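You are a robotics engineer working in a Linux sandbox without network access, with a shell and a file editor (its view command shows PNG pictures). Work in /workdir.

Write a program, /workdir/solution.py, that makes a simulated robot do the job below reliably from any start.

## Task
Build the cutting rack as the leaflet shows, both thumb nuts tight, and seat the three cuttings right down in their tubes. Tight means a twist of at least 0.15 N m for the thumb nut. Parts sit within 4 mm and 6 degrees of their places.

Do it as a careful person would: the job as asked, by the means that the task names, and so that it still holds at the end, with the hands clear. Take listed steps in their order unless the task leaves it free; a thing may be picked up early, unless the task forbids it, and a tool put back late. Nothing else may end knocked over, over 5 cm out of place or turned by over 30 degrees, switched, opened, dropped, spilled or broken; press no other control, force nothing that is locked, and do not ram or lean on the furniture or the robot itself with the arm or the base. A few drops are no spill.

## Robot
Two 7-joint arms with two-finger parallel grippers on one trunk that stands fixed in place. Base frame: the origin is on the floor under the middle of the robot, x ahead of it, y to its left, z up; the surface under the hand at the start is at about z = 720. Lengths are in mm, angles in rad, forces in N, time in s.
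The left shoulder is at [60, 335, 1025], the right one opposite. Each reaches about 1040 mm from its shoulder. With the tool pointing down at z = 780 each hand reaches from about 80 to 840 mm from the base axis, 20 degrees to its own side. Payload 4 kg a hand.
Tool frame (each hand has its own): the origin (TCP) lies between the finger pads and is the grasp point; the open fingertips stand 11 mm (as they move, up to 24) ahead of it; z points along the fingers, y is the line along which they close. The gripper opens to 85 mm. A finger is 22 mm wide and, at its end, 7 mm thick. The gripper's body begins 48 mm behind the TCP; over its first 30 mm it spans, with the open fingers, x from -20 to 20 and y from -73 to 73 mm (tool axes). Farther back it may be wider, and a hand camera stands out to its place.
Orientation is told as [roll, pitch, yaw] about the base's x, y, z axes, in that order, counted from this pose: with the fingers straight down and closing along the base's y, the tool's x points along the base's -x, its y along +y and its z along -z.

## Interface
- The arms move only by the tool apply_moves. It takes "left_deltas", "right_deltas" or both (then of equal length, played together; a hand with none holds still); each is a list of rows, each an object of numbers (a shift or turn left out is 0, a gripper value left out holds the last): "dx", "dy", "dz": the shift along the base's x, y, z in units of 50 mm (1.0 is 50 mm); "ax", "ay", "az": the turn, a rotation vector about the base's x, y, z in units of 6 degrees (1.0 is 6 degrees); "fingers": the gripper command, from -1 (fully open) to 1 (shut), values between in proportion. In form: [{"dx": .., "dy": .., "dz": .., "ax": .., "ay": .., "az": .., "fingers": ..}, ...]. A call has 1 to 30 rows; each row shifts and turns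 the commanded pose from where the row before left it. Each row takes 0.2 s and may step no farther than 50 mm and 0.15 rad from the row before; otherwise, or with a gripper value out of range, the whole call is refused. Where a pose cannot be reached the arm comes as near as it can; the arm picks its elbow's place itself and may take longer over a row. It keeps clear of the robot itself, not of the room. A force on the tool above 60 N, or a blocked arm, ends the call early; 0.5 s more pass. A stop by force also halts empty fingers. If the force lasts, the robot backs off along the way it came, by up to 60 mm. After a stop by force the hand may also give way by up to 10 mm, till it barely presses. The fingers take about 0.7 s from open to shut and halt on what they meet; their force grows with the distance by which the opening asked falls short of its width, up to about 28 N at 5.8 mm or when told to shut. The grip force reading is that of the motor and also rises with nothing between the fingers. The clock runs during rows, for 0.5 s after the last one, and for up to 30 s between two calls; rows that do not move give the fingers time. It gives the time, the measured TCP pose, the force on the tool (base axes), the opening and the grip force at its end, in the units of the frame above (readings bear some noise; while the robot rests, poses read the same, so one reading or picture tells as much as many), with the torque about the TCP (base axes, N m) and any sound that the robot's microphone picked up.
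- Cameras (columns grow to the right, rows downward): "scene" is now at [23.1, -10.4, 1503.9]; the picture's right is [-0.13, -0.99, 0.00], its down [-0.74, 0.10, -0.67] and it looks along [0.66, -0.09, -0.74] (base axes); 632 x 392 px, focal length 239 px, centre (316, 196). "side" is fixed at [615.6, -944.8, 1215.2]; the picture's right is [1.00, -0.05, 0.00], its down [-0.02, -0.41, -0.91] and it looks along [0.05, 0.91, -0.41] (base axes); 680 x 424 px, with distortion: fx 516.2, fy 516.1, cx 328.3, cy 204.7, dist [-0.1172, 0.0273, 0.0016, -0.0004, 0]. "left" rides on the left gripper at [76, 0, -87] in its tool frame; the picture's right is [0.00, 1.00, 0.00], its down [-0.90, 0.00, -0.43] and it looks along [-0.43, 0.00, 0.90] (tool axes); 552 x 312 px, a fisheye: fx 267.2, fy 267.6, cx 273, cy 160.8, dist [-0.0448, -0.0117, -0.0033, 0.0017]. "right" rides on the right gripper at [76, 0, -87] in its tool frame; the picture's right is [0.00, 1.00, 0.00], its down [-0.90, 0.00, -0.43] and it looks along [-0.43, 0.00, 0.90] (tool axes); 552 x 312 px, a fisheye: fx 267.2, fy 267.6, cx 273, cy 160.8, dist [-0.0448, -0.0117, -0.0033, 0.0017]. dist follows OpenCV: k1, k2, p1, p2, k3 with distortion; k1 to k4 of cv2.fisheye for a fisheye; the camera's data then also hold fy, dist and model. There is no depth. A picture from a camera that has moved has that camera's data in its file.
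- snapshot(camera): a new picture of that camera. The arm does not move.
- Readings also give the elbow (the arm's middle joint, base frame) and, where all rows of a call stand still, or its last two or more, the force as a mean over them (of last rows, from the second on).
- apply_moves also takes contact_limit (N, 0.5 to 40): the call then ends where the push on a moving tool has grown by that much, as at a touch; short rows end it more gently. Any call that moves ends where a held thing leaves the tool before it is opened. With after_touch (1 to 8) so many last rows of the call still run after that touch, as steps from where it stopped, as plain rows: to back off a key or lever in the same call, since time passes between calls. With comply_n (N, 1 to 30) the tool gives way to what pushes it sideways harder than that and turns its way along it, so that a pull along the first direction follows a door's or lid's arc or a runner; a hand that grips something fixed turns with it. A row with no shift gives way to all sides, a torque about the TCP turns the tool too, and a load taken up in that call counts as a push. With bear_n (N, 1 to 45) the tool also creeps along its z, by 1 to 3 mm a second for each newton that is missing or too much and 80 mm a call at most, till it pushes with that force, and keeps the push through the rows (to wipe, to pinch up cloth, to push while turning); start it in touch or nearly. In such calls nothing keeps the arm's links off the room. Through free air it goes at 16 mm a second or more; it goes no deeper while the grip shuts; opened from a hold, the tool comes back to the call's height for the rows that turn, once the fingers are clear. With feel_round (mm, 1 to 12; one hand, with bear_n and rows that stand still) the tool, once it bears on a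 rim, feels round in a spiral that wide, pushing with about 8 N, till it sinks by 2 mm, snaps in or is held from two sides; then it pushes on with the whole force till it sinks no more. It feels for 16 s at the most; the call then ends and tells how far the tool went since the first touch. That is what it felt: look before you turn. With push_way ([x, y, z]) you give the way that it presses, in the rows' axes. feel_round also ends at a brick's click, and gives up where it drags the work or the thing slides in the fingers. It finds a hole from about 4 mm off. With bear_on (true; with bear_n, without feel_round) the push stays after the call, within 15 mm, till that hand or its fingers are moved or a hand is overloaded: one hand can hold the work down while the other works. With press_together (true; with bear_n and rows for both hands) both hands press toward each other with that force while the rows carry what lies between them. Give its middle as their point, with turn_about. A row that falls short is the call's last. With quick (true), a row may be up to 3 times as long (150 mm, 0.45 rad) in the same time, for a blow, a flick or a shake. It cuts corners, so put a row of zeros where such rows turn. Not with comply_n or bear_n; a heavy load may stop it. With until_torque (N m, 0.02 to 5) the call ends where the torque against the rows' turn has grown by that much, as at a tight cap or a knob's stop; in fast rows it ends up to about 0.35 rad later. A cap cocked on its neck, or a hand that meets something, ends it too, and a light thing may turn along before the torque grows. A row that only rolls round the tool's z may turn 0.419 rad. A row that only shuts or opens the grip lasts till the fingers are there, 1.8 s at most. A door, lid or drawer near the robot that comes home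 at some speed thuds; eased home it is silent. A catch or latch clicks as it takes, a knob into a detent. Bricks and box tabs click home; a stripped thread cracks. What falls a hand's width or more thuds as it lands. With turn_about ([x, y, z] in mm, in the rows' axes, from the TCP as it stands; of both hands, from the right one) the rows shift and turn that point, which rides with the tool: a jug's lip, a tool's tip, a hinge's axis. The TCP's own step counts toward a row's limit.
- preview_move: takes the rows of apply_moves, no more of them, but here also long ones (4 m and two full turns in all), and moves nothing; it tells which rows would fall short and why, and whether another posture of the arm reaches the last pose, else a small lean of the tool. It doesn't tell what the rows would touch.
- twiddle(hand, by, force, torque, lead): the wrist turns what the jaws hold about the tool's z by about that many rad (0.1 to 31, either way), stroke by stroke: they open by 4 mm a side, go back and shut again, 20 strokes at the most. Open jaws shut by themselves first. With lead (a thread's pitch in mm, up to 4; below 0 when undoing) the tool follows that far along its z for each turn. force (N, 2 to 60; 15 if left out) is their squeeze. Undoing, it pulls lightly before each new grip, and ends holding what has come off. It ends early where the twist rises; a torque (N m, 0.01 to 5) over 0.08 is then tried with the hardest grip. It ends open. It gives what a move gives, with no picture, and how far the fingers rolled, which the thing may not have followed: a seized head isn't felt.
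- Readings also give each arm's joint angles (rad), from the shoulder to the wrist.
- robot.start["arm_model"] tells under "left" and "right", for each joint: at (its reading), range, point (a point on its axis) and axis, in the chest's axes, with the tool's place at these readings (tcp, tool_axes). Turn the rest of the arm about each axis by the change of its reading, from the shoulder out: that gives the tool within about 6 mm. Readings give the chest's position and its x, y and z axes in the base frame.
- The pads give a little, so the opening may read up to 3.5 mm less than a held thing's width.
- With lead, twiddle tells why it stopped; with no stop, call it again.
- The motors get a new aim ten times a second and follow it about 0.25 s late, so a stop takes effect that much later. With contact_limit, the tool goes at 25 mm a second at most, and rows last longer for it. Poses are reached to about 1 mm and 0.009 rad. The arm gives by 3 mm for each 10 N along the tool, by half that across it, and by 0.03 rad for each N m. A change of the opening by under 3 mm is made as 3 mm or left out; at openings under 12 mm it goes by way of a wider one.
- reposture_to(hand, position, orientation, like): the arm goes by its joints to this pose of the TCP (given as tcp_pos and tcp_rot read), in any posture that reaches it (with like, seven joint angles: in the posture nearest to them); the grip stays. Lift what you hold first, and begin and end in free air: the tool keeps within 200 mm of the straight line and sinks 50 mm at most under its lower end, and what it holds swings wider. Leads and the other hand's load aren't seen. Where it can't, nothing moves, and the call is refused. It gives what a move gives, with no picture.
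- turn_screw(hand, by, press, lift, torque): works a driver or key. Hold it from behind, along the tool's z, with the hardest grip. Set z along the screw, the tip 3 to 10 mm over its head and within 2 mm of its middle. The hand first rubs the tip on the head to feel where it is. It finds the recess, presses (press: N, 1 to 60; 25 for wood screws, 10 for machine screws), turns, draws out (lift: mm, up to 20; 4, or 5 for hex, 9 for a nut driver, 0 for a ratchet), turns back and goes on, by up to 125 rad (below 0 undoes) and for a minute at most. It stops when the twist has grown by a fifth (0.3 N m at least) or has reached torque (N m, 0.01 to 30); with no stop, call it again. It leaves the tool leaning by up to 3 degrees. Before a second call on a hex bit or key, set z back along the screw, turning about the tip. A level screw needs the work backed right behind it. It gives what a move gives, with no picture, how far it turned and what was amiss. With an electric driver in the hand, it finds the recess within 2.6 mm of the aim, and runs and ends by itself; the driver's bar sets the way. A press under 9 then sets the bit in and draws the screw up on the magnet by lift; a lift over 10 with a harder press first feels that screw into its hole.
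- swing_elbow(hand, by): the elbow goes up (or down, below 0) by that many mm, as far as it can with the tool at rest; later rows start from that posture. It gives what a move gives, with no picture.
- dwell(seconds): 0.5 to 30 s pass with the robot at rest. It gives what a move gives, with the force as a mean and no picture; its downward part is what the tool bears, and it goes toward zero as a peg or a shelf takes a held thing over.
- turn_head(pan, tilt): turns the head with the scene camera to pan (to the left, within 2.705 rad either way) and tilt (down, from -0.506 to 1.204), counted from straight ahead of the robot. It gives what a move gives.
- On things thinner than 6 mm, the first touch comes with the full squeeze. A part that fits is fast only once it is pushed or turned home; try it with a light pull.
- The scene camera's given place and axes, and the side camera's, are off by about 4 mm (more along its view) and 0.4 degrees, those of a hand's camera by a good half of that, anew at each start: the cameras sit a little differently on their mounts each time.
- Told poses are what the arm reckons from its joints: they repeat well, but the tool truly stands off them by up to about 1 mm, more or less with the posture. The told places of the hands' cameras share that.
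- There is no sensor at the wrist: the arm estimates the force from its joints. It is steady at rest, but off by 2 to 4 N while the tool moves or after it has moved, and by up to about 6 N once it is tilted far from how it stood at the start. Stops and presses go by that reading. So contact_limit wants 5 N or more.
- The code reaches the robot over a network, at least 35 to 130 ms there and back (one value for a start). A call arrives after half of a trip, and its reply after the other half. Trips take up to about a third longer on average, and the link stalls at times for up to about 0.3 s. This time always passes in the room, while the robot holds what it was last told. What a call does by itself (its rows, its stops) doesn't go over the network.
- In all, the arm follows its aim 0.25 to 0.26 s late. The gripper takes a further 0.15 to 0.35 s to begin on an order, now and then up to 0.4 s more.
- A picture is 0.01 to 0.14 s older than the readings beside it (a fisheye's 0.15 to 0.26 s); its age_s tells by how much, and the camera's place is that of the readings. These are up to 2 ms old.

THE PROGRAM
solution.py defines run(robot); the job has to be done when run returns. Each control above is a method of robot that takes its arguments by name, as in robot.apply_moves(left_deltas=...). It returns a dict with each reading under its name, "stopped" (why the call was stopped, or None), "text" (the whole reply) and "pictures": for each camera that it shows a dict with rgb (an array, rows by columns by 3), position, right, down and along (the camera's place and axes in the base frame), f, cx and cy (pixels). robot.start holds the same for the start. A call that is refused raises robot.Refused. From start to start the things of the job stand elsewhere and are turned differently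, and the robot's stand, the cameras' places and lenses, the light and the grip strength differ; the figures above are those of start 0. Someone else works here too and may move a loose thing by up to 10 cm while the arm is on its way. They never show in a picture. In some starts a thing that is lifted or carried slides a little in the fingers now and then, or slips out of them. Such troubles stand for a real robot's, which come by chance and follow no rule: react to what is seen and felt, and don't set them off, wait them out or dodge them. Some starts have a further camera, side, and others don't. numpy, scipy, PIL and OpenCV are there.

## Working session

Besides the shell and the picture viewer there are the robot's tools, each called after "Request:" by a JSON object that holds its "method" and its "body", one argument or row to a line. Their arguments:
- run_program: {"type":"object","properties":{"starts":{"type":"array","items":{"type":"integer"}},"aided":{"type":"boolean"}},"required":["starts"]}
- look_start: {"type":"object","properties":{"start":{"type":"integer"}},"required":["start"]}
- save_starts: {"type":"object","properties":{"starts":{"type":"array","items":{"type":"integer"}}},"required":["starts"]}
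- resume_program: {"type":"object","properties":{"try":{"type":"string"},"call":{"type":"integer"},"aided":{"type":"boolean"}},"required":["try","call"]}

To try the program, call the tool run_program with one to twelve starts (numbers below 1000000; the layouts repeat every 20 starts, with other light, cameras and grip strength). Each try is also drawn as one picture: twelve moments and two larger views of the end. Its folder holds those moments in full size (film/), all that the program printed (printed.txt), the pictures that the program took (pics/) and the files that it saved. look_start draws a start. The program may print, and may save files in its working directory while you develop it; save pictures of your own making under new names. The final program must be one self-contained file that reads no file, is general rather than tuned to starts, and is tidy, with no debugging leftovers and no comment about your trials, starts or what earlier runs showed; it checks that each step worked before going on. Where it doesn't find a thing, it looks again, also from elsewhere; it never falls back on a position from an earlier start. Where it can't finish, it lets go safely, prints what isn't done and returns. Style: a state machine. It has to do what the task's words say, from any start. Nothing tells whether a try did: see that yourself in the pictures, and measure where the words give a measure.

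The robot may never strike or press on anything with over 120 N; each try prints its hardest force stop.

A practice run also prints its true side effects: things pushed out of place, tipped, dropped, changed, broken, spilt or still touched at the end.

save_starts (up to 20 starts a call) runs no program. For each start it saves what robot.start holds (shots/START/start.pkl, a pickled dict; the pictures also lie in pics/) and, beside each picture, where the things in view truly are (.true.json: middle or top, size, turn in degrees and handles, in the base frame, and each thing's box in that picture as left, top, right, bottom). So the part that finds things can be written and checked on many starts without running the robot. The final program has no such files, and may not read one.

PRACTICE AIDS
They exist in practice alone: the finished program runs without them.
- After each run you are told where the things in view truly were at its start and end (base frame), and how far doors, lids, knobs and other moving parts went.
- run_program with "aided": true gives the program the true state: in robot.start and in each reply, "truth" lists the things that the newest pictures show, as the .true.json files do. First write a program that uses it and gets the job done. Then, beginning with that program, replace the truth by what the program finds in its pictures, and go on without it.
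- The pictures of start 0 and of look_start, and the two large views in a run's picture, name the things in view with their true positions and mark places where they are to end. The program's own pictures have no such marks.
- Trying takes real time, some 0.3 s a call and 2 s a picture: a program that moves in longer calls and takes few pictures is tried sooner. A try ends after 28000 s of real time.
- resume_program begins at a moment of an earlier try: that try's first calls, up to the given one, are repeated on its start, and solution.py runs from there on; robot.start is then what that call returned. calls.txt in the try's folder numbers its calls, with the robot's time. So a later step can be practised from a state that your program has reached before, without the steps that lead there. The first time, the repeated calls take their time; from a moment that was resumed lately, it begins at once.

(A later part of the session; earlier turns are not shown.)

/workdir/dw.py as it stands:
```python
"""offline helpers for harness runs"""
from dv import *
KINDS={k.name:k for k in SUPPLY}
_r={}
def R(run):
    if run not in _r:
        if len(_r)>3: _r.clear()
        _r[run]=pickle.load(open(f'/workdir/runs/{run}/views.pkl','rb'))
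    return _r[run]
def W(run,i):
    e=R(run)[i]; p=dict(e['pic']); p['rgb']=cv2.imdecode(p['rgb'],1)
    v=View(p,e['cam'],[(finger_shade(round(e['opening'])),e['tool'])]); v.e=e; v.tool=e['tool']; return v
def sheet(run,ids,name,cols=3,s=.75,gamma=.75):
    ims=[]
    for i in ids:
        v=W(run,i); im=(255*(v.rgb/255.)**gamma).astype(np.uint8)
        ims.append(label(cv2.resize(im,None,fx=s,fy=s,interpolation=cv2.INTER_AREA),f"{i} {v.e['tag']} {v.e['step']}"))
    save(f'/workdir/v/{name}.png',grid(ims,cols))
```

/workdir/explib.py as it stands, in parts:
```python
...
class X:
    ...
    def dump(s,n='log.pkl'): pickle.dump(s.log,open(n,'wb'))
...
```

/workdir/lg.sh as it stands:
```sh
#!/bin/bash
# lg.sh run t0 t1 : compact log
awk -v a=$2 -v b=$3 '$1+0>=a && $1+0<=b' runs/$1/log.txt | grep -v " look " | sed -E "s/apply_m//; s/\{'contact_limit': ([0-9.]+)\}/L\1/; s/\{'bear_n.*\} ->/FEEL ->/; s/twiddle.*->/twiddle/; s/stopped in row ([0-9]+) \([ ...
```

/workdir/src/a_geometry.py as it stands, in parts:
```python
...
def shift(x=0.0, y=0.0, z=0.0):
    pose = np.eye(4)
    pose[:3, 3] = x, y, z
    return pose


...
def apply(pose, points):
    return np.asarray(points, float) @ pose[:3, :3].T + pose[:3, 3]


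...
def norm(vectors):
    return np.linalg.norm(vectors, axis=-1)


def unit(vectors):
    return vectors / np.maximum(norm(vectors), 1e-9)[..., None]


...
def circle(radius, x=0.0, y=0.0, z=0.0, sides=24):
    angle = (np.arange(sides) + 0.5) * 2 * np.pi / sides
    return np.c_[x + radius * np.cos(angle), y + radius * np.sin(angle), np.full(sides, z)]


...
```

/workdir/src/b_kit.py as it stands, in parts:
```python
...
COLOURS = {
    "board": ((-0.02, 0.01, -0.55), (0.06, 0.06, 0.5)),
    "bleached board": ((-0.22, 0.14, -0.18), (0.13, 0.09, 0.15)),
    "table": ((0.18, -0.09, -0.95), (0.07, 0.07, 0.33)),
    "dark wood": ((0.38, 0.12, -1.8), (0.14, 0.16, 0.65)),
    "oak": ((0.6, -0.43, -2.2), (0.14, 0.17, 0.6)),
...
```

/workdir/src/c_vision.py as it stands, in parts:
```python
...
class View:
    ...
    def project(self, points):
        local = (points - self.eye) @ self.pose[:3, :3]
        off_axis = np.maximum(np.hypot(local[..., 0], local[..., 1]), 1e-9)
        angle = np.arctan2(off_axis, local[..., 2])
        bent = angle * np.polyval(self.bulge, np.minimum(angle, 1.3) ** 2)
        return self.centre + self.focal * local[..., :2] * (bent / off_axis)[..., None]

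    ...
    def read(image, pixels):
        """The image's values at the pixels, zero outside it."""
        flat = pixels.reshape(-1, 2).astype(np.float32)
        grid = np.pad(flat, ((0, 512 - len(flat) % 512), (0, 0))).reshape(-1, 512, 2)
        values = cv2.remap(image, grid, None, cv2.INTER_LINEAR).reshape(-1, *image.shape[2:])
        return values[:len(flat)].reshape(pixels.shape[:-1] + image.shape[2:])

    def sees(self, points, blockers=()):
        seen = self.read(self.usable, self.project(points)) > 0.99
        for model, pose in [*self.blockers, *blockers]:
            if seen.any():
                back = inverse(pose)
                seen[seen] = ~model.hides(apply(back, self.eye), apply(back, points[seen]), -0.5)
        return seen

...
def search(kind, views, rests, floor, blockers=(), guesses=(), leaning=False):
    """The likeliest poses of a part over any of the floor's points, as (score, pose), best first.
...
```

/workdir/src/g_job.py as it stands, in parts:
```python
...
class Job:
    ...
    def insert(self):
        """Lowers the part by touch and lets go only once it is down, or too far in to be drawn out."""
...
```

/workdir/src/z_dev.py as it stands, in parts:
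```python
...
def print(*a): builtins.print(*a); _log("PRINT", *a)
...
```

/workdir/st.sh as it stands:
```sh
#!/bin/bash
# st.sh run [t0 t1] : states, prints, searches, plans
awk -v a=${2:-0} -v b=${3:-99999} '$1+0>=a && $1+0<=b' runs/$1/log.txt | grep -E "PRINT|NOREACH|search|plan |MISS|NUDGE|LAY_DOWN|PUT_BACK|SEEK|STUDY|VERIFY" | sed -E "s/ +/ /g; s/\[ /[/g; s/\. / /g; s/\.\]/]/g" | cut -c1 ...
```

```bash
cd /workdir && cat > /tmp/col2.py <<'E'
import sys; sys.path.insert(0,'/workdir')
from dw import *
N={"green": "ivy", "pink": "nerve", "yellow": "peper"}
Ys={'green':46,'pink':0,'yellow':-46}
rows=[]
for run in sorted(glob.glob('/workdir/runs/03[7-9]_start*')+glob.glob('/workdir/runs/04[0-4]_start*')):
    run=os.path.basename(run)
    if not os.path.exists(f'/workdir/runs/{run}/views.pkl'): continue
    for i,e in enumerate(R(run)):
        if not (e['tag']=='inspect' or e['tag']=='verify' and 'cutting' in e['step']) or not e['truth']: continue
        v=W(run,i)
        for c,y in Ys.items():
            seat=e['base']@shift(0,y,87)
            pts=apply(seat,np.r_[circle(7,z=4,sides=8),circle(7,z=9,sides=8)])
            seen=v.sees(pts)
            if seen.sum()<8: continue
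            l=np.median(np.log(v.read(v.light,v.project(pts[seen]))),0)
            there=[n for n in N for t in e['truth'] if N[n] in t['name'] and norm(np.array(t['centre'])-apply(seat,0*Z))<12]
            rows.append((run,i,e['tag'],c,there[0] if there else 'none',l[0]-l[1],l[2]-l[1]))
pickle.dump(rows,open('/tmp/col2.pkl','wb'))
for c in N:
    d=unit(np.array(COLOURS[c+' collar'][0][:2]))
    for what in (c,'none'):
        s=sorted((float(np.dot(r[5:7],d)),r[:3]) for r in rows if r[4]==what)
        print(c,what,len(s),np.percentile([x[0] for x in s],[0,2,10,50,90,98,100]), [x[1] for x in (s[:2] if what==c else s[-2:])])
E
python3 /tmp/col2.py; W=200 ./lg.sh 044_start135 860 935
```

```text
green green 146 [0.61 1.82 1.91 2.11 2.28 2.34 2.38] [('040_start26', 85, 'verify'), ('042_start100', 53, 'inspect')]
green none 210 [-0.68 -0.17 -0.04  0.18  0.3   0.43  1.2 ] [('043_start122', 112, 'inspect'), ('042_start106', 59, 'verify')]
pink pink 144 [-0.29  1.1   1.43  1.64  1.73  1.79  1.8 ] [('040_start26', 85, 'verify'), ('042_start100', 53, 'inspect')]
pink none 210 [-1.19 -0.43 -0.3  -0.17  0.04  0.18  0.69] [('043_start125', 145, 'inspect'), ('042_start106', 59, 'verify')]
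yellow yellow 94 [2.15 2.3  2.41 2.85 3.19 3.38 3.49] [('042_start104', 83, 'inspect'), ('044_start134', 103, 'inspect')]
yellow none 210 [0.14 0.26 0.59 0.76 0.89 0.95 2.07] [('042_start106', 59, 'verify'), ('042_start106', 59, 'verify')]
 863.0 r 15 L7.0 -> [668.6 -238.5 768.4] f[3 -9 -100] y1.55 j[0.4 1. 0.5 1.2 -0.4 1. -1.5] e[392 -185 1238] w23.0 F [0.0, -0.2, -1.4] 
 863.0 LAY_DOWN middle tube
 867.6 r 19 -> [638.2 -44.4 785.5] f[36 0 -93] y-3.14 j[0.7 0.9 0.2 1.5 0.1 0.5 -0.6] e[317 -131 1293] w23.0 F [0.2, -0.3, -0.6] 
 870.3 r 12 L7.0 -> [637.5 -44. 762.7] f[36 0 -93] y-3.14 j[0.7 0.9 0.2 1.5 0. 0.4 -0.6] e[326 -126 1280] w23.0 F [1.5, 1.3, -0.5] STOP11: the force on the tool changed by as much as was asked; the co
 871.6 r 1 -> [637.6 -44. 762.8] f[36 0 -93] y-3.14 j[0.7 0.9 0.2 1.5 0. 0.4 -0.6] e[326 -126 1280] w51.1 F [1.4, 1.2, -0.5] 
 873.2 r 5 -> [620.9 -44.1 804.8] f[36 0 -93] y-3.14 j[0.7 0.8 0.2 1.5 0.1 0.5 -0.6] e[301 -135 1310] w51.1 F [1.2, 0.6, -2.1] 
 873.2 PLAN_MOVE middle tube
 878.2 r 21 -> [449.8 -389.9 999.6] f[0 0 -100] y-2.60 j[-0.2 0.3 -0. 1.7 0. 1.2 0.7] e[162 -353 1432] w51.1 F [0.8, 0.6, -0.3] 
 886.1 r repostu 0 {'position': [700.0, -230.0, 1000.0], 'orientation': [1.7763568394002505e-15, 1.5, -3.1415926535897913]} -> [700. -230. 1000.5] f[100 -1 -7] y3.14 j[0.4 0.8 0.1 2.2 -0.3 -1.3 0. ] e
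 886.1 plan right 1.26 [561.8 -44.1 751. ] [95. 0. -30.] [714.4 -73.6 849.3] [26. -15. -96.] w 24 goal [718.4 -76. 747.1] ruled out [0, 0]
 886.1 APPROACH middle tube
 888.0 r 5 -> [651.8 -180.8 937. ] f[99 1 -13] y-3.14 j[0.5 0.9 0. 2.3 -0.5 -1.4 -0. ] e[350 -183 1292] w51.1 F [-1.7, 0.9, -1.1] 
 889.6 r 5 -> [591. -118.5 858.1] f[98 1 -21] y-3.14 j[0.7 1.1 -0.1 2.3 -0.7 -1.6 -0.1] e[352 -106 1230] w51.1 F [-1.6, -0.4, -1.3] 
 891.3 r 5 -> [530.7 -56.9 780.4] f[96 1 -28] y-3.14 j[0.8 1.2 -0.2 2.2 -0.9 -1.6 -0.1] e[329 -39 1167] w51.1 F [-0.6, -0.2, -1.7] 
 892.5 r 3 -> [518.6 -44. 764.6] f[95 1 -30] y-3.14 j[0.9 1.3 -0.2 2.1 -0.9 -1.6 -0.1] e[327 -31 1153] w51.1 F [-1.1, -1.0, -0.6] 
 892.5 fit tube 0.41 [664. -47.4 745.6] moved [0.1 -3.4 -0.3] [-0. -0.1 -1.5] tilt 89.8 TRUE [619.0, -43.0, 744.0] err [-1. -3.3 1.7] yaw 91.0 tilt 90
 892.5 fit tube 0.42 [664.1 -47.4 744.7] moved [0.2 -3.4 -1.2] [0. 0.1 -1.6] tilt 89.6 TRUE [619.0, -43.0, 744.0] err [-0.9 -3.2 1. ] yaw 91.0 tilt 90
 892.5 PICK middle tube
 893.8 r 2 -> [528.5 -44. 760.9] f[95 -3 -30] y3.12 j[0.8 1.3 -0.2 2.1 -1. -1.6 -0. ] e[329 -32 1152] w51.1 F [-2.3, -0.9, -1.9] 
 897.0 r 13 L7.0 -> [562.1 -45.2 750.1] f[95 -2 -30] y3.12 j[0.8 1.3 -0.2 2. -0.9 -1.5 0. ] e[343 -44 1147] w51.1 F [-2.6, 0.6, -1.3] 
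 898.9 r 1 -> [562.1 -45.1 750. ] f[96 -2 -30] y3.11 j[0.8 1.3 -0.2 2. -0.9 -1.5 -0. ] e[343 -44 1147] w23.0 F [-2.7, 0.3, -1.4] 
 898.9 ALIGN middle tube
 900.6 r 5 -> [580.6 -49.3 837.1] f[90 -3 -43] y-2.81 j[0.8 0.9 -0.2 2.1 -1. -1.1 0.6] e[307 -102 1278] w23.0 F [-0.5, 0.8, -2.5] 
 902.4 r 5 -> [605.4 -54.1 902.1] f[82 -6 -57] y-2.36 j[0.8 0.7 0.1 2. -1.3 -0.7 1.4] e[238 -138 1354] w23.0 F [-1.5, 0.7, -1.5] 
 904.4 r 5 -> [633.5 -59.7 931.4] f[69 -8 -72] y-1.85 j[0.6 0.6 -0.1 1.7 -1.8 -0.6 2.7] e[262 -200 1370] w23.0 F [-1.8, 0.3, -0.9] 
 906.2 r 5 -> [645.5 -62. 940. ] f[63 -10 -77] y-1.63 j[0.2 0.8 -0.8 1.6 -1.7 -1. 3.1] e[351 -290 1327] w23.0 F [-1.7, 0.9, -3.0] right hand out of reach, approached as far as the arm can: row 3 (row 
 907.0 r 5 -> [645.3 -62. 939.9] f[63 -9 -77] y-1.62 j[0.1 0.8 -1. 1.6 -1.6 -1.1 3.1] e[368 -306 1311] w23.0 F [-1.1, 1.2, -2.9] right hand out of reach, approached as far as the arm can: row 1 (row 1
 907.9 r 5 -> [645.5 -61.9 940. ] f[63 -9 -77] y-1.62 j[0. 0.9 -1.1 1.6 -1.5 -1.3 3.1] e[391 -323 1285] w23.0 F [-0.4, 1.3, -2.2] right hand out of reach, approached as far as the arm can: row 1 (row 
 907.9 MISS [-58.9 11.7 -4.3] [30.8 -29.2 -54.2]
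 907.9 PRINT middle tube: the arm fell short
 907.9 REORIENT middle tube
 911.7 r 15 -> [608.2 -146.2 952.3] f[56 0 -83] y-3.14 j[-0.3 0.8 -1.3 1.8 -1.7 -1.1 1.6] e[344 -427 1320] w23.0 F [-0.3, 0.1, -2.7] 
 914.4 r 9 -> [608.6 -5.7 951.5] f[57 0 -82] y3.14 j[0.1 0.9 -1.2 1.5 -1.7 -1.2 1.5] e[385 -304 1291] w23.0 F [0.3, -0.8, -2.3] 
 914.4 ALIGN middle tube
 914.4 NOREACH r [694.4 -73.6 944.3] right hand would fall short: row 3, 4, 5, 6 (row 3: joint 7 at its end (1 is at the shoulder); short by 3.0 mm and 0.087 rad; another posture of the arm reaches th
 919.8 r 20 -> [450.4 -390.1 1001.5] f[0 0 -100] y-2.60 j[-1. 0.9 -1.8 1.7 -2.2 -1.7 2.9] e[235 -617 1278] w23.0 F [1.4, -1.6, -1.1] 
 919.8 PRINT middle tube: the robot refused reposture_to: it found no way there; nothing moved
 919.8 ALIGN middle tube
 919.8 NOREACH r [714.4 -73.6 944.3] right hand would fall short: row 2, 3, 4, 5 (row 2: joint 6, 7 at its end (1 is at the shoulder); short by 60.0 mm and 0.314 rad; another posture of the arm reache
 919.8 NOREACH r [714.4 -73.6 944.3] right hand would fall short: row 2, 3, 4, 5 (row 2: joint 6, 7 at its end (1 is at the shoulder); short by 60.0 mm and 0.314 rad; another posture of the arm reache
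 922.0 r 20 -> [517.5 -308.8 986.7] f[6 -4 -100] y-2.07 j[-0.6 1.3 -2.1 1.6 -1.8 -2.1 3.1] e[394 -555 1146] w23.0 F [-0.5, 0.8, -0.8] right hand out of reach, approached as far as the arm can: row 6 (
 922.0 MISS [-196.9 -235.2 42.4] [19.5 0.6 -87.2]
 922.0 PRINT middle tube: the arm fell short
 922.0 PUT_BACK middle tube
 922.0 LAY_DOWN middle tube
 922.0 NOREACH r [698.2 -354.2 859.9] right hand would fall short: row 1, 2, 3 (row 1: joint 6, 7 at its end (1 is at the shoulder); short by 73.0 mm and 0.14 rad; another posture of the arm reaches t
 924.4 r 8 -> [449.7 -390.1 999.8] f[0 0 -100] y-2.60 j[-0.9 1.1 -1.9 1.7 -2.1 -1.8 2.8] e[268 -634 1229] w23.0 F [0.1, -0.1, -2.1] 
 924.4 PRINT middle tube: the robot refused reposture_to: it found no way there; nothing moved
 924.4 PUT_BACK middle tube
 924.4 LAY_DOWN middle tube
 924.4 NOREACH r [698.2 -354.2 859.9] right hand would fall short: row 2, 3 (row 2: joint 6, 7 at its end (1 is at the shoulder); short by 78.0 mm and 0.227 rad; another posture of the arm reaches the
 924.4 NOREACH r [698.2 -354.2 859.9] right hand would fall short: row 2, 3 (row 2: joint 6, 7 at its end (1 is at the shoulder); short by 78.0 mm and 0.227 rad; another posture of the arm reaches the
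 926.7 r 16 -> [545.8 -375. 952.1] f[-3 -11 -99] y-2.31 j[-0.6 1.3 -1.9 1.5 -1.8 -2.1 3.1] e[383 -574 1140] w23.0 F [0.1, 0.9, -1.2] right hand out of reach, approached as far as the arm can: row 6 (r
 926.7 MISS [-152.4 -20.8 92.2] [8.4 -8.2 -26.4]
 926.7 PRINT middle tube: the arm fell short
 926.7 PUT_BACK middle tube
 926.7 LAY_DOWN middle tube
 926.7 NOREACH r [696.9 -354.1 859.9] right hand would fall short: row 1, 2 (row 1: joint 6, 7 at its end (1 is at the shoulder); short by 88.0 mm and 0.367 rad; another posture of the arm reaches the
 929.1 r 8 -> [449.2 -390.7 1000.6] f[0 0 -100] y-2.60 j[-0.9 1.1 -1.9 1.7 -2.1 -1.8 2.7] e[271 -636 1223] w23.0 F [-0.2, -0.4, -2.0] 
 929.1 PRINT middle tube: the robot refused reposture_to: it found no way there; nothing moved
 929.1 PUT_BACK middle tube
 929.1 LAY_DOWN middle tube
 929.1 NOREACH r [696.9 -354.1 859.9] right hand would fall short: row 2, 3 (row 2: joint 6, 7 at its end (1 is at the shoulder); short by 96.0 mm and 0.367 rad; another posture of the arm reaches the
 929.1 NOREACH r [696.9 -354.1 859.9] right hand would fall short: row 2, 3 (row 2: joint 6, 7 at its end (1 is at the shoulder); short by 96.0 mm and 0.367 rad; another posture of the arm reaches the
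 931.5 r 16 -> [531.9 -378. 953. ] f[0 -10 -99] y-2.26 j[-0.7 1.3 -2. 1.5 -1.8 -2. 3.1] e[375 -588 1134] w23.0 F [1.8, -0.3, -0.8] right hand out of reach, approached as far as the arm can: row 6 (row
 931.5 MISS [-165. -23.9 93.1] [10.9 -7.9 -38.4]
 931.5 PRINT middle tube: the arm fell short
 931.5 RETIRE middle tube
 931.5 PUT_BACK middle tube
 931.5 LAY_DOWN middle tube
 931.5 NOREACH r [695.7 -354.2 859.9] right hand would fall short: row 1, 2, 3 (row 1: joint 6, 7 at its end (1 is at the shoulder); short by 62.0 mm and 0.314 rad; another posture of the arm reaches 
 933.7 r 7 -> [449.4 -390.1 1000.5] f[0 0 -100] y-2.60 j[-0.9 1.1 -2. 1.7 -2.1 -1.8 2.7] e[276 -636 1217] w23.0 F [0.4, -0.8, -0.9] 
 933.7 PRINT middle tube: the robot refused reposture_to: it found no way there; nothing moved
 933.7 PRINT Not done: middle tube, right tube, green cutting, pink cutting, yellow cutting.
 933.7 real 2167 cpu 229
```

```bash
cd /workdir && cat hook_x.py | head -60; W=200 ./lg.sh 044_start135 380 400
```

```text
def dev_hook(job, robot):
    def go():
        job.get_ready(); job.survey()
        job.steps = assembly_steps(["green", "pink", "yellow"])
        base = job.scene.base
        print(robot.preview_move(right_deltas=[{"dz": 1}]).keys())
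        for hand in job.hands:
            for step in job.steps[-3:]:
                part = next(p for p in job.scene.parts if p.kind is step.kind)
                obstacles = job.scene.obstacles(part)
                tools, strains = stances(hand, step.kind, part.pose, step.kind.holds, obstacles)
                seat = base @ shift(*step.seat)
                for k, grasp in enumerate(step.kind.holds[:2]):
                    for tool, strain in zip(tools[k], strains[k]):
                        if np.isinf(strain) or room_at(tool @ shift(z=-35), 25, 28, obstacles) < 0.5: continue
                        t2, s2 = stances(hand, step.kind, seat, [grasp], obstacles)
                        place = t2[0][s2[0].argmin()]
                        _log("TRY", hand.name, step.name, np.round(tool[:3, 2] * 100), f"strain {strain:.2f}", np.round(place[:3, 2] * 100), "stretch", round(norm(apply(tool, -WRIST * Z) - hand.shoulder)))
                        try:
                            job.use(hand); hand.set_fingers(53); hand.ruled_out.clear()
                            _log("REACH", job.can_reach(tool, place))
                            job.travel(tool @ shift(z=-STANDOFF)); _log("AT standoff")
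                            job.travel(shift(z=70) @ place); _log("AT over")
                            hand.move([place], 20); _log("AT place")
                        except Setback as e: _log("FAIL", e)
                        try: job.go_to(PARKED)
                        except Setback as e: _log("FAIL park", e)
    job.run = go
 391.6 l 18 -> [449.6 389.2 1000.1] f[0 0 -100] y2.60 j[0.8 0.7 1.6 1.7 2.5 -1.5 -1.7] e[257 144 1347] w85.0 F [0.1, -0.7, 0.7] 
 391.6 PRINT right upright: the robot refused reposture_to: it found no way there; nothing moved
 391.6 PLAN_MOVE right upright
 391.6 NOREACH l [717.7 66.1 757. ] [663. -44. 756.8] left hand would fall short: row 4, 5, 6, 7, 8, 9 (row 4: joint 7 at its end (1 is at the shoulder); short by 89.0 mm and 0.297 rad; another postur
 391.6 NOREACH l [717.7 66.1 757. ] left hand would fall short: row 4, 5 (row 4: joint 7 at its end (1 is at the shoulder); short by 89.0 mm and 0.297 rad; another posture of the arm reaches the last 
 391.6 NOREACH l [757.7 139.8 760.6] [579.1 -44. 760.3] left hand would fall short: row 10 (row 10: joint 7 at its end (1 is at the shoulder); short by 14.0 mm and 0.122 rad; another posture of the ar
 391.6 NOREACH l [757.7 139.8 760.6] [579.1 -44. 760.3] left hand would fall short: row 4, 5, 6, 7, 8 (row 4: joint 7 at its end (1 is at the shoulder); short by 77.0 mm and 0.262 rad; another posture
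 391.6 NOREACH l [757.7 139.8 760.6] left hand would fall short: row 4, 5 (row 4: joint 7 at its end (1 is at the shoulder); short by 77.0 mm and 0.262 rad; another posture of the arm reaches the last
 391.6 NOREACH l [757.7 139.8 760.6] [590.9 -71.9 760.3] left hand would fall short: row 11, 12 (row 11: joint 7 at its end (1 is at the shoulder); short by 42.0 mm and 0.454 rad; another posture of t
 391.6 NOREACH l [753.8 132.6 758.7] [596.7 -66. 758.4] left hand would fall short: row 4, 5, 6, 7, 8, 9 (row 4: joint 7 at its end (1 is at the shoulder); short by 82.0 mm and 0.314 rad; another post
 391.6 NOREACH l [753.8 132.6 758.7] left hand would fall short: row 4, 5 (row 4: joint 7 at its end (1 is at the shoulder); short by 82.0 mm and 0.314 rad; another posture of the arm reaches the last
 391.6 NOREACH l [753.8 132.6 758.7] [596.7 -66. 758.4] left hand would fall short: row 11, 12, 13 (row 11: joint 7 at its end (1 is at the shoulder); short by 14.0 mm and 0.175 rad; another posture o
 391.6 NOREACH l [718.3 106.2 751.1] [611.2 -63.8 750.8] left hand would fall short: row 8, 9 (row 8: joint 7 at its end (1 is at the shoulder); short by 43.0 mm and 0.262 rad; another posture of the 
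 391.6 plan left 2.20 [757.7 139.8 760.6] [1. 3. -100.] [590.9 -16.1 760.3] [-2. 2. -100.] w 5.7 goal [639.9 -66.6 739. ] ruled out [0, 8]
 391.6 APPROACH right upright
```

```bash
cd /workdir && grep -h "repostu" runs/04[2-4]_start*/log.txt | wc -l; grep -h -B1 "repostu" runs/04[2-4]_start*/log.txt | grep -v "^--" | python3 -c "
import sys,re
L=sys.stdin.read().split('\n')
for a,b in zip(L,L[1:]):
    if 'repostu 0' in b and ' j[' in a:
        dt=float(b.split()[0])-float(a.split()[0])
        j=re.search(r' j\[([^]]*)\]',a).group(1).split(); 
        if abs(float(j[4]))>1.5: print(round(dt,1),j,'PARK' if '450.0' in b else 'LEVEL', re.search(r' j\[([^]]*)\]',b).group(1))
" | head -40
```

```text
887
12.6 ['-1.', '0.7', '-1.5', '1.7', '-2.4', '-1.5', '3.1'] PARK -0.9  0.4 -1.   1.7  0.4  1.2  0.3
12.0 ['-1.', '0.8', '-1.6', '1.7', '-2.4', '-1.5', '3.1'] PARK -0.8  0.4 -1.   1.7  0.4  1.2  0.3
11.0 ['-1.', '0.8', '-1.6', '1.7', '-2.4', '-1.5', '3.1'] PARK -0.8  0.4 -1.   1.7  0.3  1.2  0.3
12.0 ['-1.', '0.8', '-1.6', '1.7', '-2.4', '-1.5', '3.1'] PARK -0.8  0.4 -1.   1.7  0.3  1.2  0.3
10.5 ['-1.', '0.7', '-1.6', '1.7', '-2.4', '-1.5', '3.1'] PARK -0.9  0.4 -1.   1.7  0.4  1.2  0.3
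11.6 ['-1.', '0.7', '-1.5', '1.7', '-2.4', '-1.5', '3.1'] PARK -0.8  0.4 -1.   1.7  0.4  1.2  0.3
10.4 ['-1.', '0.7', '-1.5', '1.7', '-2.4', '-1.5', '3.1'] PARK -0.8  0.4 -1.   1.7  0.3  1.2  0.3
12.1 ['-1.', '0.8', '-1.6', '1.7', '-2.4', '-1.5', '3.1'] PARK -0.8  0.4 -1.   1.7  0.4  1.2  0.3
11.5 ['-1.', '0.8', '-1.6', '1.7', '-2.4', '-1.5', '3.1'] PARK -0.8  0.4 -1.   1.7  0.3  1.2  0.3
9.3 ['-0.2', '0.9', '-0.7', '2.2', '2.9', '1.5', '-2.6'] PARK -0.9  0.4 -1.   1.7  0.4  1.2  0.3
11.5 ['-1.', '0.8', '-1.6', '1.7', '-2.4', '-1.5', '3.1'] PARK -0.9  0.4 -1.   1.7  0.4  1.2  0.3
11.9 ['-1.', '0.7', '-1.6', '1.7', '-2.4', '-1.5', '3.1'] PARK -0.8  0.4 -1.   1.7  0.4  1.2  0.3
13.1 ['-1.', '0.7', '-1.5', '1.7', '-2.4', '-1.5', '3.1'] PARK -0.9  0.4 -1.   1.7  0.3  1.2  0.3
12.6 ['-1.', '0.8', '-1.6', '1.7', '-2.4', '-1.5', '3.1'] PARK -0.8  0.4 -1.   1.7  0.4  1.2  0.3
12.5 ['-1.', '0.7', '-1.5', '1.7', '-2.4', '-1.5', '3.1'] PARK -0.9  0.4 -1.   1.7  0.4  1.2  0.3
12.0 ['-1.', '0.8', '-1.6', '1.7', '-2.4', '-1.5', '3.1'] PARK -0.8  0.4 -1.   1.7  0.3  1.2  0.3
15.7 ['0.8', '0.6', '1.5', '1.8', '2.5', '-1.4', '-1.8'] PARK -0.9  0.4 -1.   1.7  0.4  1.2  0.3
10.3 ['-1.', '0.8', '-1.6', '1.7', '-2.4', '-1.5', '3.1'] PARK -0.9  0.4 -1.   1.7  0.4  1.2  0.3
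14.0 ['-1.', '0.7', '-1.5', '1.7', '-2.4', '-1.5', '3.1'] PARK -0.8  0.4 -1.   1.7  0.4  1.2  0.3
11.6 ['0.8', '0.7', '1.6', '1.7', '2.4', '-1.5', '-1.7'] PARK -0.8  0.4 -1.   1.7  0.4  1.2  0.3
12.5 ['-0.9', '1.1', '-1.9', '1.7', '-2.1', '-1.8', '2.8'] PARK -0.8  0.4 -1.   1.7  0.4  1.2  0.3
11.4 ['-0.9', '1.1', '-2.', '1.7', '-2.1', '-1.9', '2.7'] PARK -0.9  0.4 -1.   1.7  0.4  1.2  0.3
11.1 ['-1.', '0.7', '-1.6', '1.7', '-2.4', '-1.5', '3.1'] PARK -0.8  0.4 -1.   1.7  0.3  1.2  0.3
11.9 ['-1.', '0.8', '-1.6', '1.7', '-2.4', '-1.5', '3.1'] PARK -0.9  0.4 -1.   1.7  0.4  1.2  0.3
10.7 ['-1.', '0.7', '-1.6', '1.7', '-2.4', '-1.5', '3.1'] PARK -0.8  0.4 -1.   1.7  0.3  1.2  0.3
11.3 ['-1.', '0.8', '-1.6', '1.7', '-2.4', '-1.5', '3.1'] PARK -0.9  0.4 -1.   1.7  0.4  1.2  0.3
11.5 ['-1.', '0.8', '-1.6', '1.7', '-2.4', '-1.5', '3.1'] PARK -0.8  0.4 -1.   1.7  0.4  1.2  0.3
14.1 ['-1.', '0.8', '-1.6', '1.7', '-2.4', '-1.5', '3.1'] PARK -0.9  0.4 -1.   1.7  0.4  1.2  0.3
11.9 ['-1.', '0.8', '-1.6', '1.7', '-2.4', '-1.5', '3.1'] PARK -0.8  0.4 -1.   1.7  0.4  1.2  0.3
10.7 ['0.8', '0.6', '1.5', '1.7', '2.5', '-1.4', '-1.8'] PARK -0.8  0.4 -1.   1.7  0.4  1.2  0.3
11.3 ['0.7', '0.4', '1.1', '1.8', '2.8', '-1.2', '-2.'] PARK -0.8  0.4 -1.   1.7  0.4  1.2  0.3
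15.2 ['0.8', '0.6', '1.6', '1.8', '2.5', '-1.4', '-1.7'] PARK -0.8  0.4 -1.   1.7  0.4  1.2  0.3
11.5 ['0.8', '0.5', '1.4', '1.7', '2.6', '-1.3', '-1.9'] PARK -0.8  0.4 -1.   1.7  0.3  1.2  0.3
11.8 ['0.1', '0.3', '0.3', '1.7', '3.1', '-1.2', '-2.4'] PARK -0.9  0.4 -1.   1.7  0.4  1.2  0.3
16.6 ['0.8', '0.7', '1.7', '1.8', '2.4', '-1.5', '-1.7'] PARK -0.9  0.4 -1.   1.7  0.4  1.2  0.3
11.0 ['0.6', '0.4', '1.', '1.7', '2.8', '-1.2', '-2.1'] PARK -0.8  0.4 -1.   1.7  0.4  1.2  0.3
12.0 ['-1.', '0.8', '-1.6', '1.7', '-2.4', '-1.5', '3.1'] PARK -0.8  0.4 -1.   1.7  0.4  1.2  0.3
9.3 ['-1.', '0.9', '-1.7', '1.7', '-2.3', '-1.6', '2.9'] LEVEL  0.4  0.8  0.1  2.2 -0.3 -1.3 -0. 
13.8 ['-1.', '0.9', '-1.7', '1.7', '-2.3', '-1.6', '2.9'] PARK -0.8  0.4 -1.   1.7  0.4  1.2  0.3
13.1 ['-1.', '0.7', '-1.5', '1.7', '-2.4', '-1.5', '3.1'] PARK -0.9  0.4 -1.   1.7  0.4  1.2  0.3Exception ignored on flushing sys.stdout:
BrokenPipeError: [Errno 32] Broken pipe
```

```bash
cd /workdir && W=250 ./st.sh 044_start136 | sed -n 8,60p | cut -c1-215
```

```text
 30.6 search yellow cutting 1 2.7s 0.44 [614 -294 780] t0; 0.28 [615 -328 780] t0 TRUE [615.0, -296.0, 780.0] err [-1 2.1 0.4] yaw -90.0 tilt 0
 59.5 plan right 0.17 [696 161.5 796.3] [56 0 -83] [712.3 -163 801 ] [56 0 -83] w 14 goal [718.9 -163 752.2] ruled out [0, 0]
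 91.4 VERIFY right upright
 108.4 plan left 0.10 [696.7 235.4 798.5] [48 -0 -88] [712.8 17 801.6] [48 0 -88] w 14 goal [718.4 17 752.2] ruled out [0, 0]
 128.1 PRINT left upright: dropped by the harness
 128.1 SEEK left upright
 147.6 search upright 4 24.0s 0.31 [565 -195 767] t5; 0.27 [842 -84 768] t45; 0.17 [711 55 756] t68; 0.11 [917 -351 757] t45 TRUE [717.0, -166.0, 783.0] err [-152.1 -28.9 -16.5] yaw -90.0 tilt 0
 147.6 STUDY left upright
 180.0 search upright 4 2.0s 0.04 [837 -84 764] t90 TRUE [717.0, -166.0, 783.0] err [119.7 81.6 -19.2] yaw -90.0 tilt 0
 180.0 PRINT left upright: a closer look does not show the part
 180.0 SEEK left upright
 203.6 search upright 4 18.1s 0.57 [535 -470 762] t31; 0.15 [717 78 747] t78; 0.09 [724 18 783] t2; 0.06 [621 -318 759] t100 TRUE [717.0, -166.0, 783.0] err [-181.8 -304.4 -21.1] yaw -90.0 tilt 0
 203.6 STUDY left upright
 235.9 search upright 4 1.1s 0.01 [539 -472 763] t31 TRUE [717.0, -166.0, 783.0] err [-177.7 -306.1 -20.2] yaw -90.0 tilt 0
 235.9 PRINT left upright: a closer look does not show the part
 235.9 SEEK left upright
 271.1 search upright 4 53.2s 0.45 [800 -40 768] t47; 0.40 [821 -88 768] t47; 0.39 [713 75 739] t89; 0.23 [679 32 789] t46 TRUE [717.0, -166.0, 783.0] err [83 125.8 -15 ] yaw -90.0 tilt 0
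 271.1 STUDY left upright
 319.7 search upright 4 5.0s 0.09 [800 -39 771] t45 TRUE [717.0, -166.0, 783.0] err [82.8 126.6 -12.4] yaw -90.0 tilt 0
 319.7 PRINT left upright: a closer look does not show the part
 319.7 SEEK left upright
 343.5 search upright 4 23.9s 0.46 [565 -197 768] t8; 0.19 [539 -221 766] t1; 0.17 [709 16 783] t2; 0.13 [904 310 754] t130 TRUE [717.0, -166.0, 783.0] err [-152 -31 -15.4] yaw -90.0 tilt 0
 343.5 STUDY left upright
 381.3 search upright 4 0.6s 0.01 [560 -191 736] t79 TRUE [717.0, -166.0, 783.0] err [-156.7 -24.7 -47 ] yaw -90.0 tilt 0
 381.3 PRINT left upright: a closer look does not show the part
 381.3 SEEK left upright
 405.4 search upright 4 53.2s 0.56 [537 -466 765] t42; 0.18 [612 -312 778] t0; 0.09 [545 -429 765] t1; 0.09 [713 28 769] t53 TRUE [717.0, -166.0, 783.0] err [-179.9 -300.4 -18 ] yaw -90.0 tilt 0
 405.4 STUDY left upright
 436.2 search upright 4 1.3s 0.01 [541 -466 765] t42 TRUE [717.0, -166.0, 783.0] err [-176.2 -300 -17.7] yaw -90.0 tilt 0
 436.2 PRINT left upright: a closer look does not show the part
 436.2 SEEK left upright
 466.4 search upright 4 32.4s 0.42 [821 -48 769] t47; 0.24 [843 -104 762] t90; 0.18 [708 16 768] t59; 0.13 [943 -326 754] t71 TRUE [717.0, -166.0, 783.0] err [104.2 118 -14.4] yaw -90.0 tilt 0
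 466.4 STUDY left upright
 513.4 search upright 4 1.6s 0.04 [815 -51 767] t49 TRUE [717.0, -166.0, 783.0] err [97.8 115.2 -15.6] yaw -90.0 tilt 0
 513.4 PRINT left upright: a closer look does not show the part
 513.4 SEEK left upright
 533.0 search upright 4 24.3s 0.38 [565 -196 769] t17; 0.13 [940 -214 751] t61; 0.13 [885 324 727] t90; 0.13 [715 25 777] t53 TRUE [717.0, -166.0, 783.0] err [-151.6 -29.8 -13.7] yaw -90.0 tilt 0
 533.0 STUDY left upright
 569.6 search upright 4 0.5s 0.00 [558 -194 737] t81 TRUE [717.0, -166.0, 783.0] err [-159.3 -27.7 -45.9] yaw -90.0 tilt 0
 569.6 PRINT left upright: a closer look does not show the part
 569.6 SEEK left upright
 593.8 search upright 4 14.2s 0.42 [535 -450 761] t30; 0.19 [547 -505 748] t72; 0.15 [616 -314 779] t1; 0.14 [836 -88 769] t46 TRUE [717.0, -166.0, 783.0] err [-182.2 -284.1 -22.1] yaw -90.0 tilt 0
 593.8 STUDY left upright
 621.7 search upright 4 0.5s 0.01 [540 -449 763] t29 TRUE [717.0, -166.0, 783.0] err [-177.5 -283.5 -20.1] yaw -90.0 tilt 0
 621.7 PRINT left upright: a closer look does not show the part
 621.7 SEEK left upright
 651.4 search upright 4 34.5s 0.47 [801 -39 768] t48; 0.42 [822 -49 768] t48; 0.38 [713 75 739] t89; 0.36 [833 -105 770] t45 TRUE [717.0, -166.0, 783.0] err [83.5 127.2 -15.1] yaw -90.0 tilt 0
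 651.4 STUDY left upright
 690.9 search upright 4 16.9s 0.10 [705 28 798] t2; 0.10 [669 84 764] t99; 0.08 [714 74 738] t89 TRUE [716.0, 88.0, 739.0] err [-11 -60.3 58.7] yaw 94.0 tilt 90
 690.9 PRINT left upright: a closer look does not show the part
 690.9 SEEK left upright
 733.6 search upright 4 23.0s 0.36 [564 -206 767] t9; 0.18 [712 22 777] t44; 0.15 [921 -202 757] t46; 0.13 [885 324 727] t90 TRUE [717.0, -166.0, 783.0] err [-152.6 -39.5 -15.7] yaw -90.0 tilt 0
 733.6 STUDY left upright
```

```bash
cd /workdir && cat /tmp/cases.py; cat /tmp/rr.py; cat nutset.py | head -40; python3 - <<'E'
from dw import *
run='044_start136'
ids=[i for i,e in enumerate(R(run)) if 600<e['t']<692]
print([(i,R(run)[i]['t'],R(run)[i]['tag']) for i in ids])
sheet(run,ids[-7:]+[i for i,e in enumerate(R(run)) if 130<e['t']<148][:2],'a',cols=3,s=.8)
E
```

```text
import sys,os,glob; sys.path.insert(0,'/workdir')
from nutset import *
out=[]
for d in sorted(glob.glob('/workdir/runs/0[234]*/views.pkl')):
    run=d.split('/')[-2]
    try: r=R(run)
    except Exception as ex: continue
    i=0
    while i<len(r):
        tag=r[i]['tag']
        if tag in('seek','study'):
            j=i
            while j<len(r) and r[j]['tag']==tag and j<i+(3 if tag=='study' else 4) and not (tag=='seek' and j==i+3 and abs(r[j]['tool'][2,3]-r[i]['tool'][2,3])>15): j+=1
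            out.append((run,tag,r[i]['step'],list(range(i,j)))); i=j
        else: i+=1
pickle.dump(out,open('/tmp/cases.pkl','wb'))
from collections import Counter
print(Counter((c[2].split()[-1],c[1]) for c in out)); print(Counter(c[0] for c in out if c[2]=='rail'))
import sys,time; sys.path.insert(0,'/workdir')
from nutset import *
cs=[c for c in pickle.load(open('/tmp/cases.pkl','rb')) if c[2]=='rail']
cs=[c for k,c in enumerate(cs) if not (c[0]=='042_start101' and 6<=sum(d[0]==c[0] for d in cs[:k])<16)]
for run,tag,step,ids in cs[int(sys.argv[1])::2]:
    vs=[W(run,i) for i in ids]; e=vs[0].e; s=scene_of(e); t=time.time()
    lead=[p.pose for p in s.parts if p.kind is RAIL][0]
    for p in s.parts:
        if p.kind is RAIL: p.pose=None
    if tag=='study' and lead is not None: f=s.find_fallen(RAIL,vs,apply(lead,RAIL.model.centre),RAIL.model.radius/2+20,[lead])
    else: f=s.find_fallen(RAIL,vs,np.array([720,-50,740.]),np.inf,[s.base@shift(0,0,58)])
    tr=[t for v in vs for t in (v.e['truth'] or []) if 'rail' in t['name']]
    print(run,tag,ids[0],'; '.join(f"{a:.2f} {np.round(apply(p,RAIL.model.centre)).astype(int)} t{np.degrees(tilt_of(p)):.0f}" for a,p in f[:2]),'TRUE',tr and (tr[0]['centre'],tr[0]['tilt']),f'{time.time()-t:.0f}s',flush=True)
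from dw import *
ALL=['024_start0','024_start1']+[f'025_start{k}' for k in range(2,12)]
KEY={"upright": "upright", "rail": "rail", "thumb nut": "nut", "tube": "rooting", "green cutting": "ivy", "pink cutting": "nerve", "yellow cutting": "peper"}
def tru(e,n,g):
    c=apply(g,KINDS[n].model.centre); ts=[t for t in e['truth'] if KEY[n] in t['name']]
    return min(ts,key=lambda t:norm(np.array(t['centre'])-c)) if ts else None
def first_aligns(name,runs=ALL):
    for run in runs:
        r=R(run)
        for i,e in enumerate(r):
            if e['tag']=='align' and r[i-1]['tag']=='approach' and e['fits'] and name in e['fits'][0][0]: yield run,i
def scene_of(e,drop=None):
    "Scene as the log entry knew it"
    s=Scene(); s.base=e['base']; s.fixtures=[(BASE.holder,e['holders'][0]),(BASE.model,e['holders'][1])]
    for T in e['holders'][2:]:
        y,x=T[1,3],T[0,3]
        k=RAIL if x>800 else UPRIGHT if y>60 else TUBE if x>660 else CUTTINGS['green']
        s.fixtures.append((k.holder,T))
    s.parts=[Part(KINDS[n]) for n,T in e['parts']]
    for p,(n,T) in zip(s.parts,e['parts']): p.pose=T
    return s
def cmp(e,kind,pose):
    t=tru(e,kind.name,pose); c=apply(pose,kind.model.centre)
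    return f"c{np.round(c).astype(int)} t{np.degrees(tilt_of(pose)):3.0f}" + (f" | err {np.round(c-t['centre'],1)} true t{t['tilt']}" if t else " | no truth")
[(62, 616.0, 'study'), (63, 618.6, 'study'), (64, 621.7, 'study'), (65, 624.9, 'seek'), (66, 628.2, 'seek'), (67, 631.6, 'seek'), (68, 651.4, 'seek'), (69, 683.1, 'study'), (70, 687.1, 'study'), (71, 690.9, 'study')]
```

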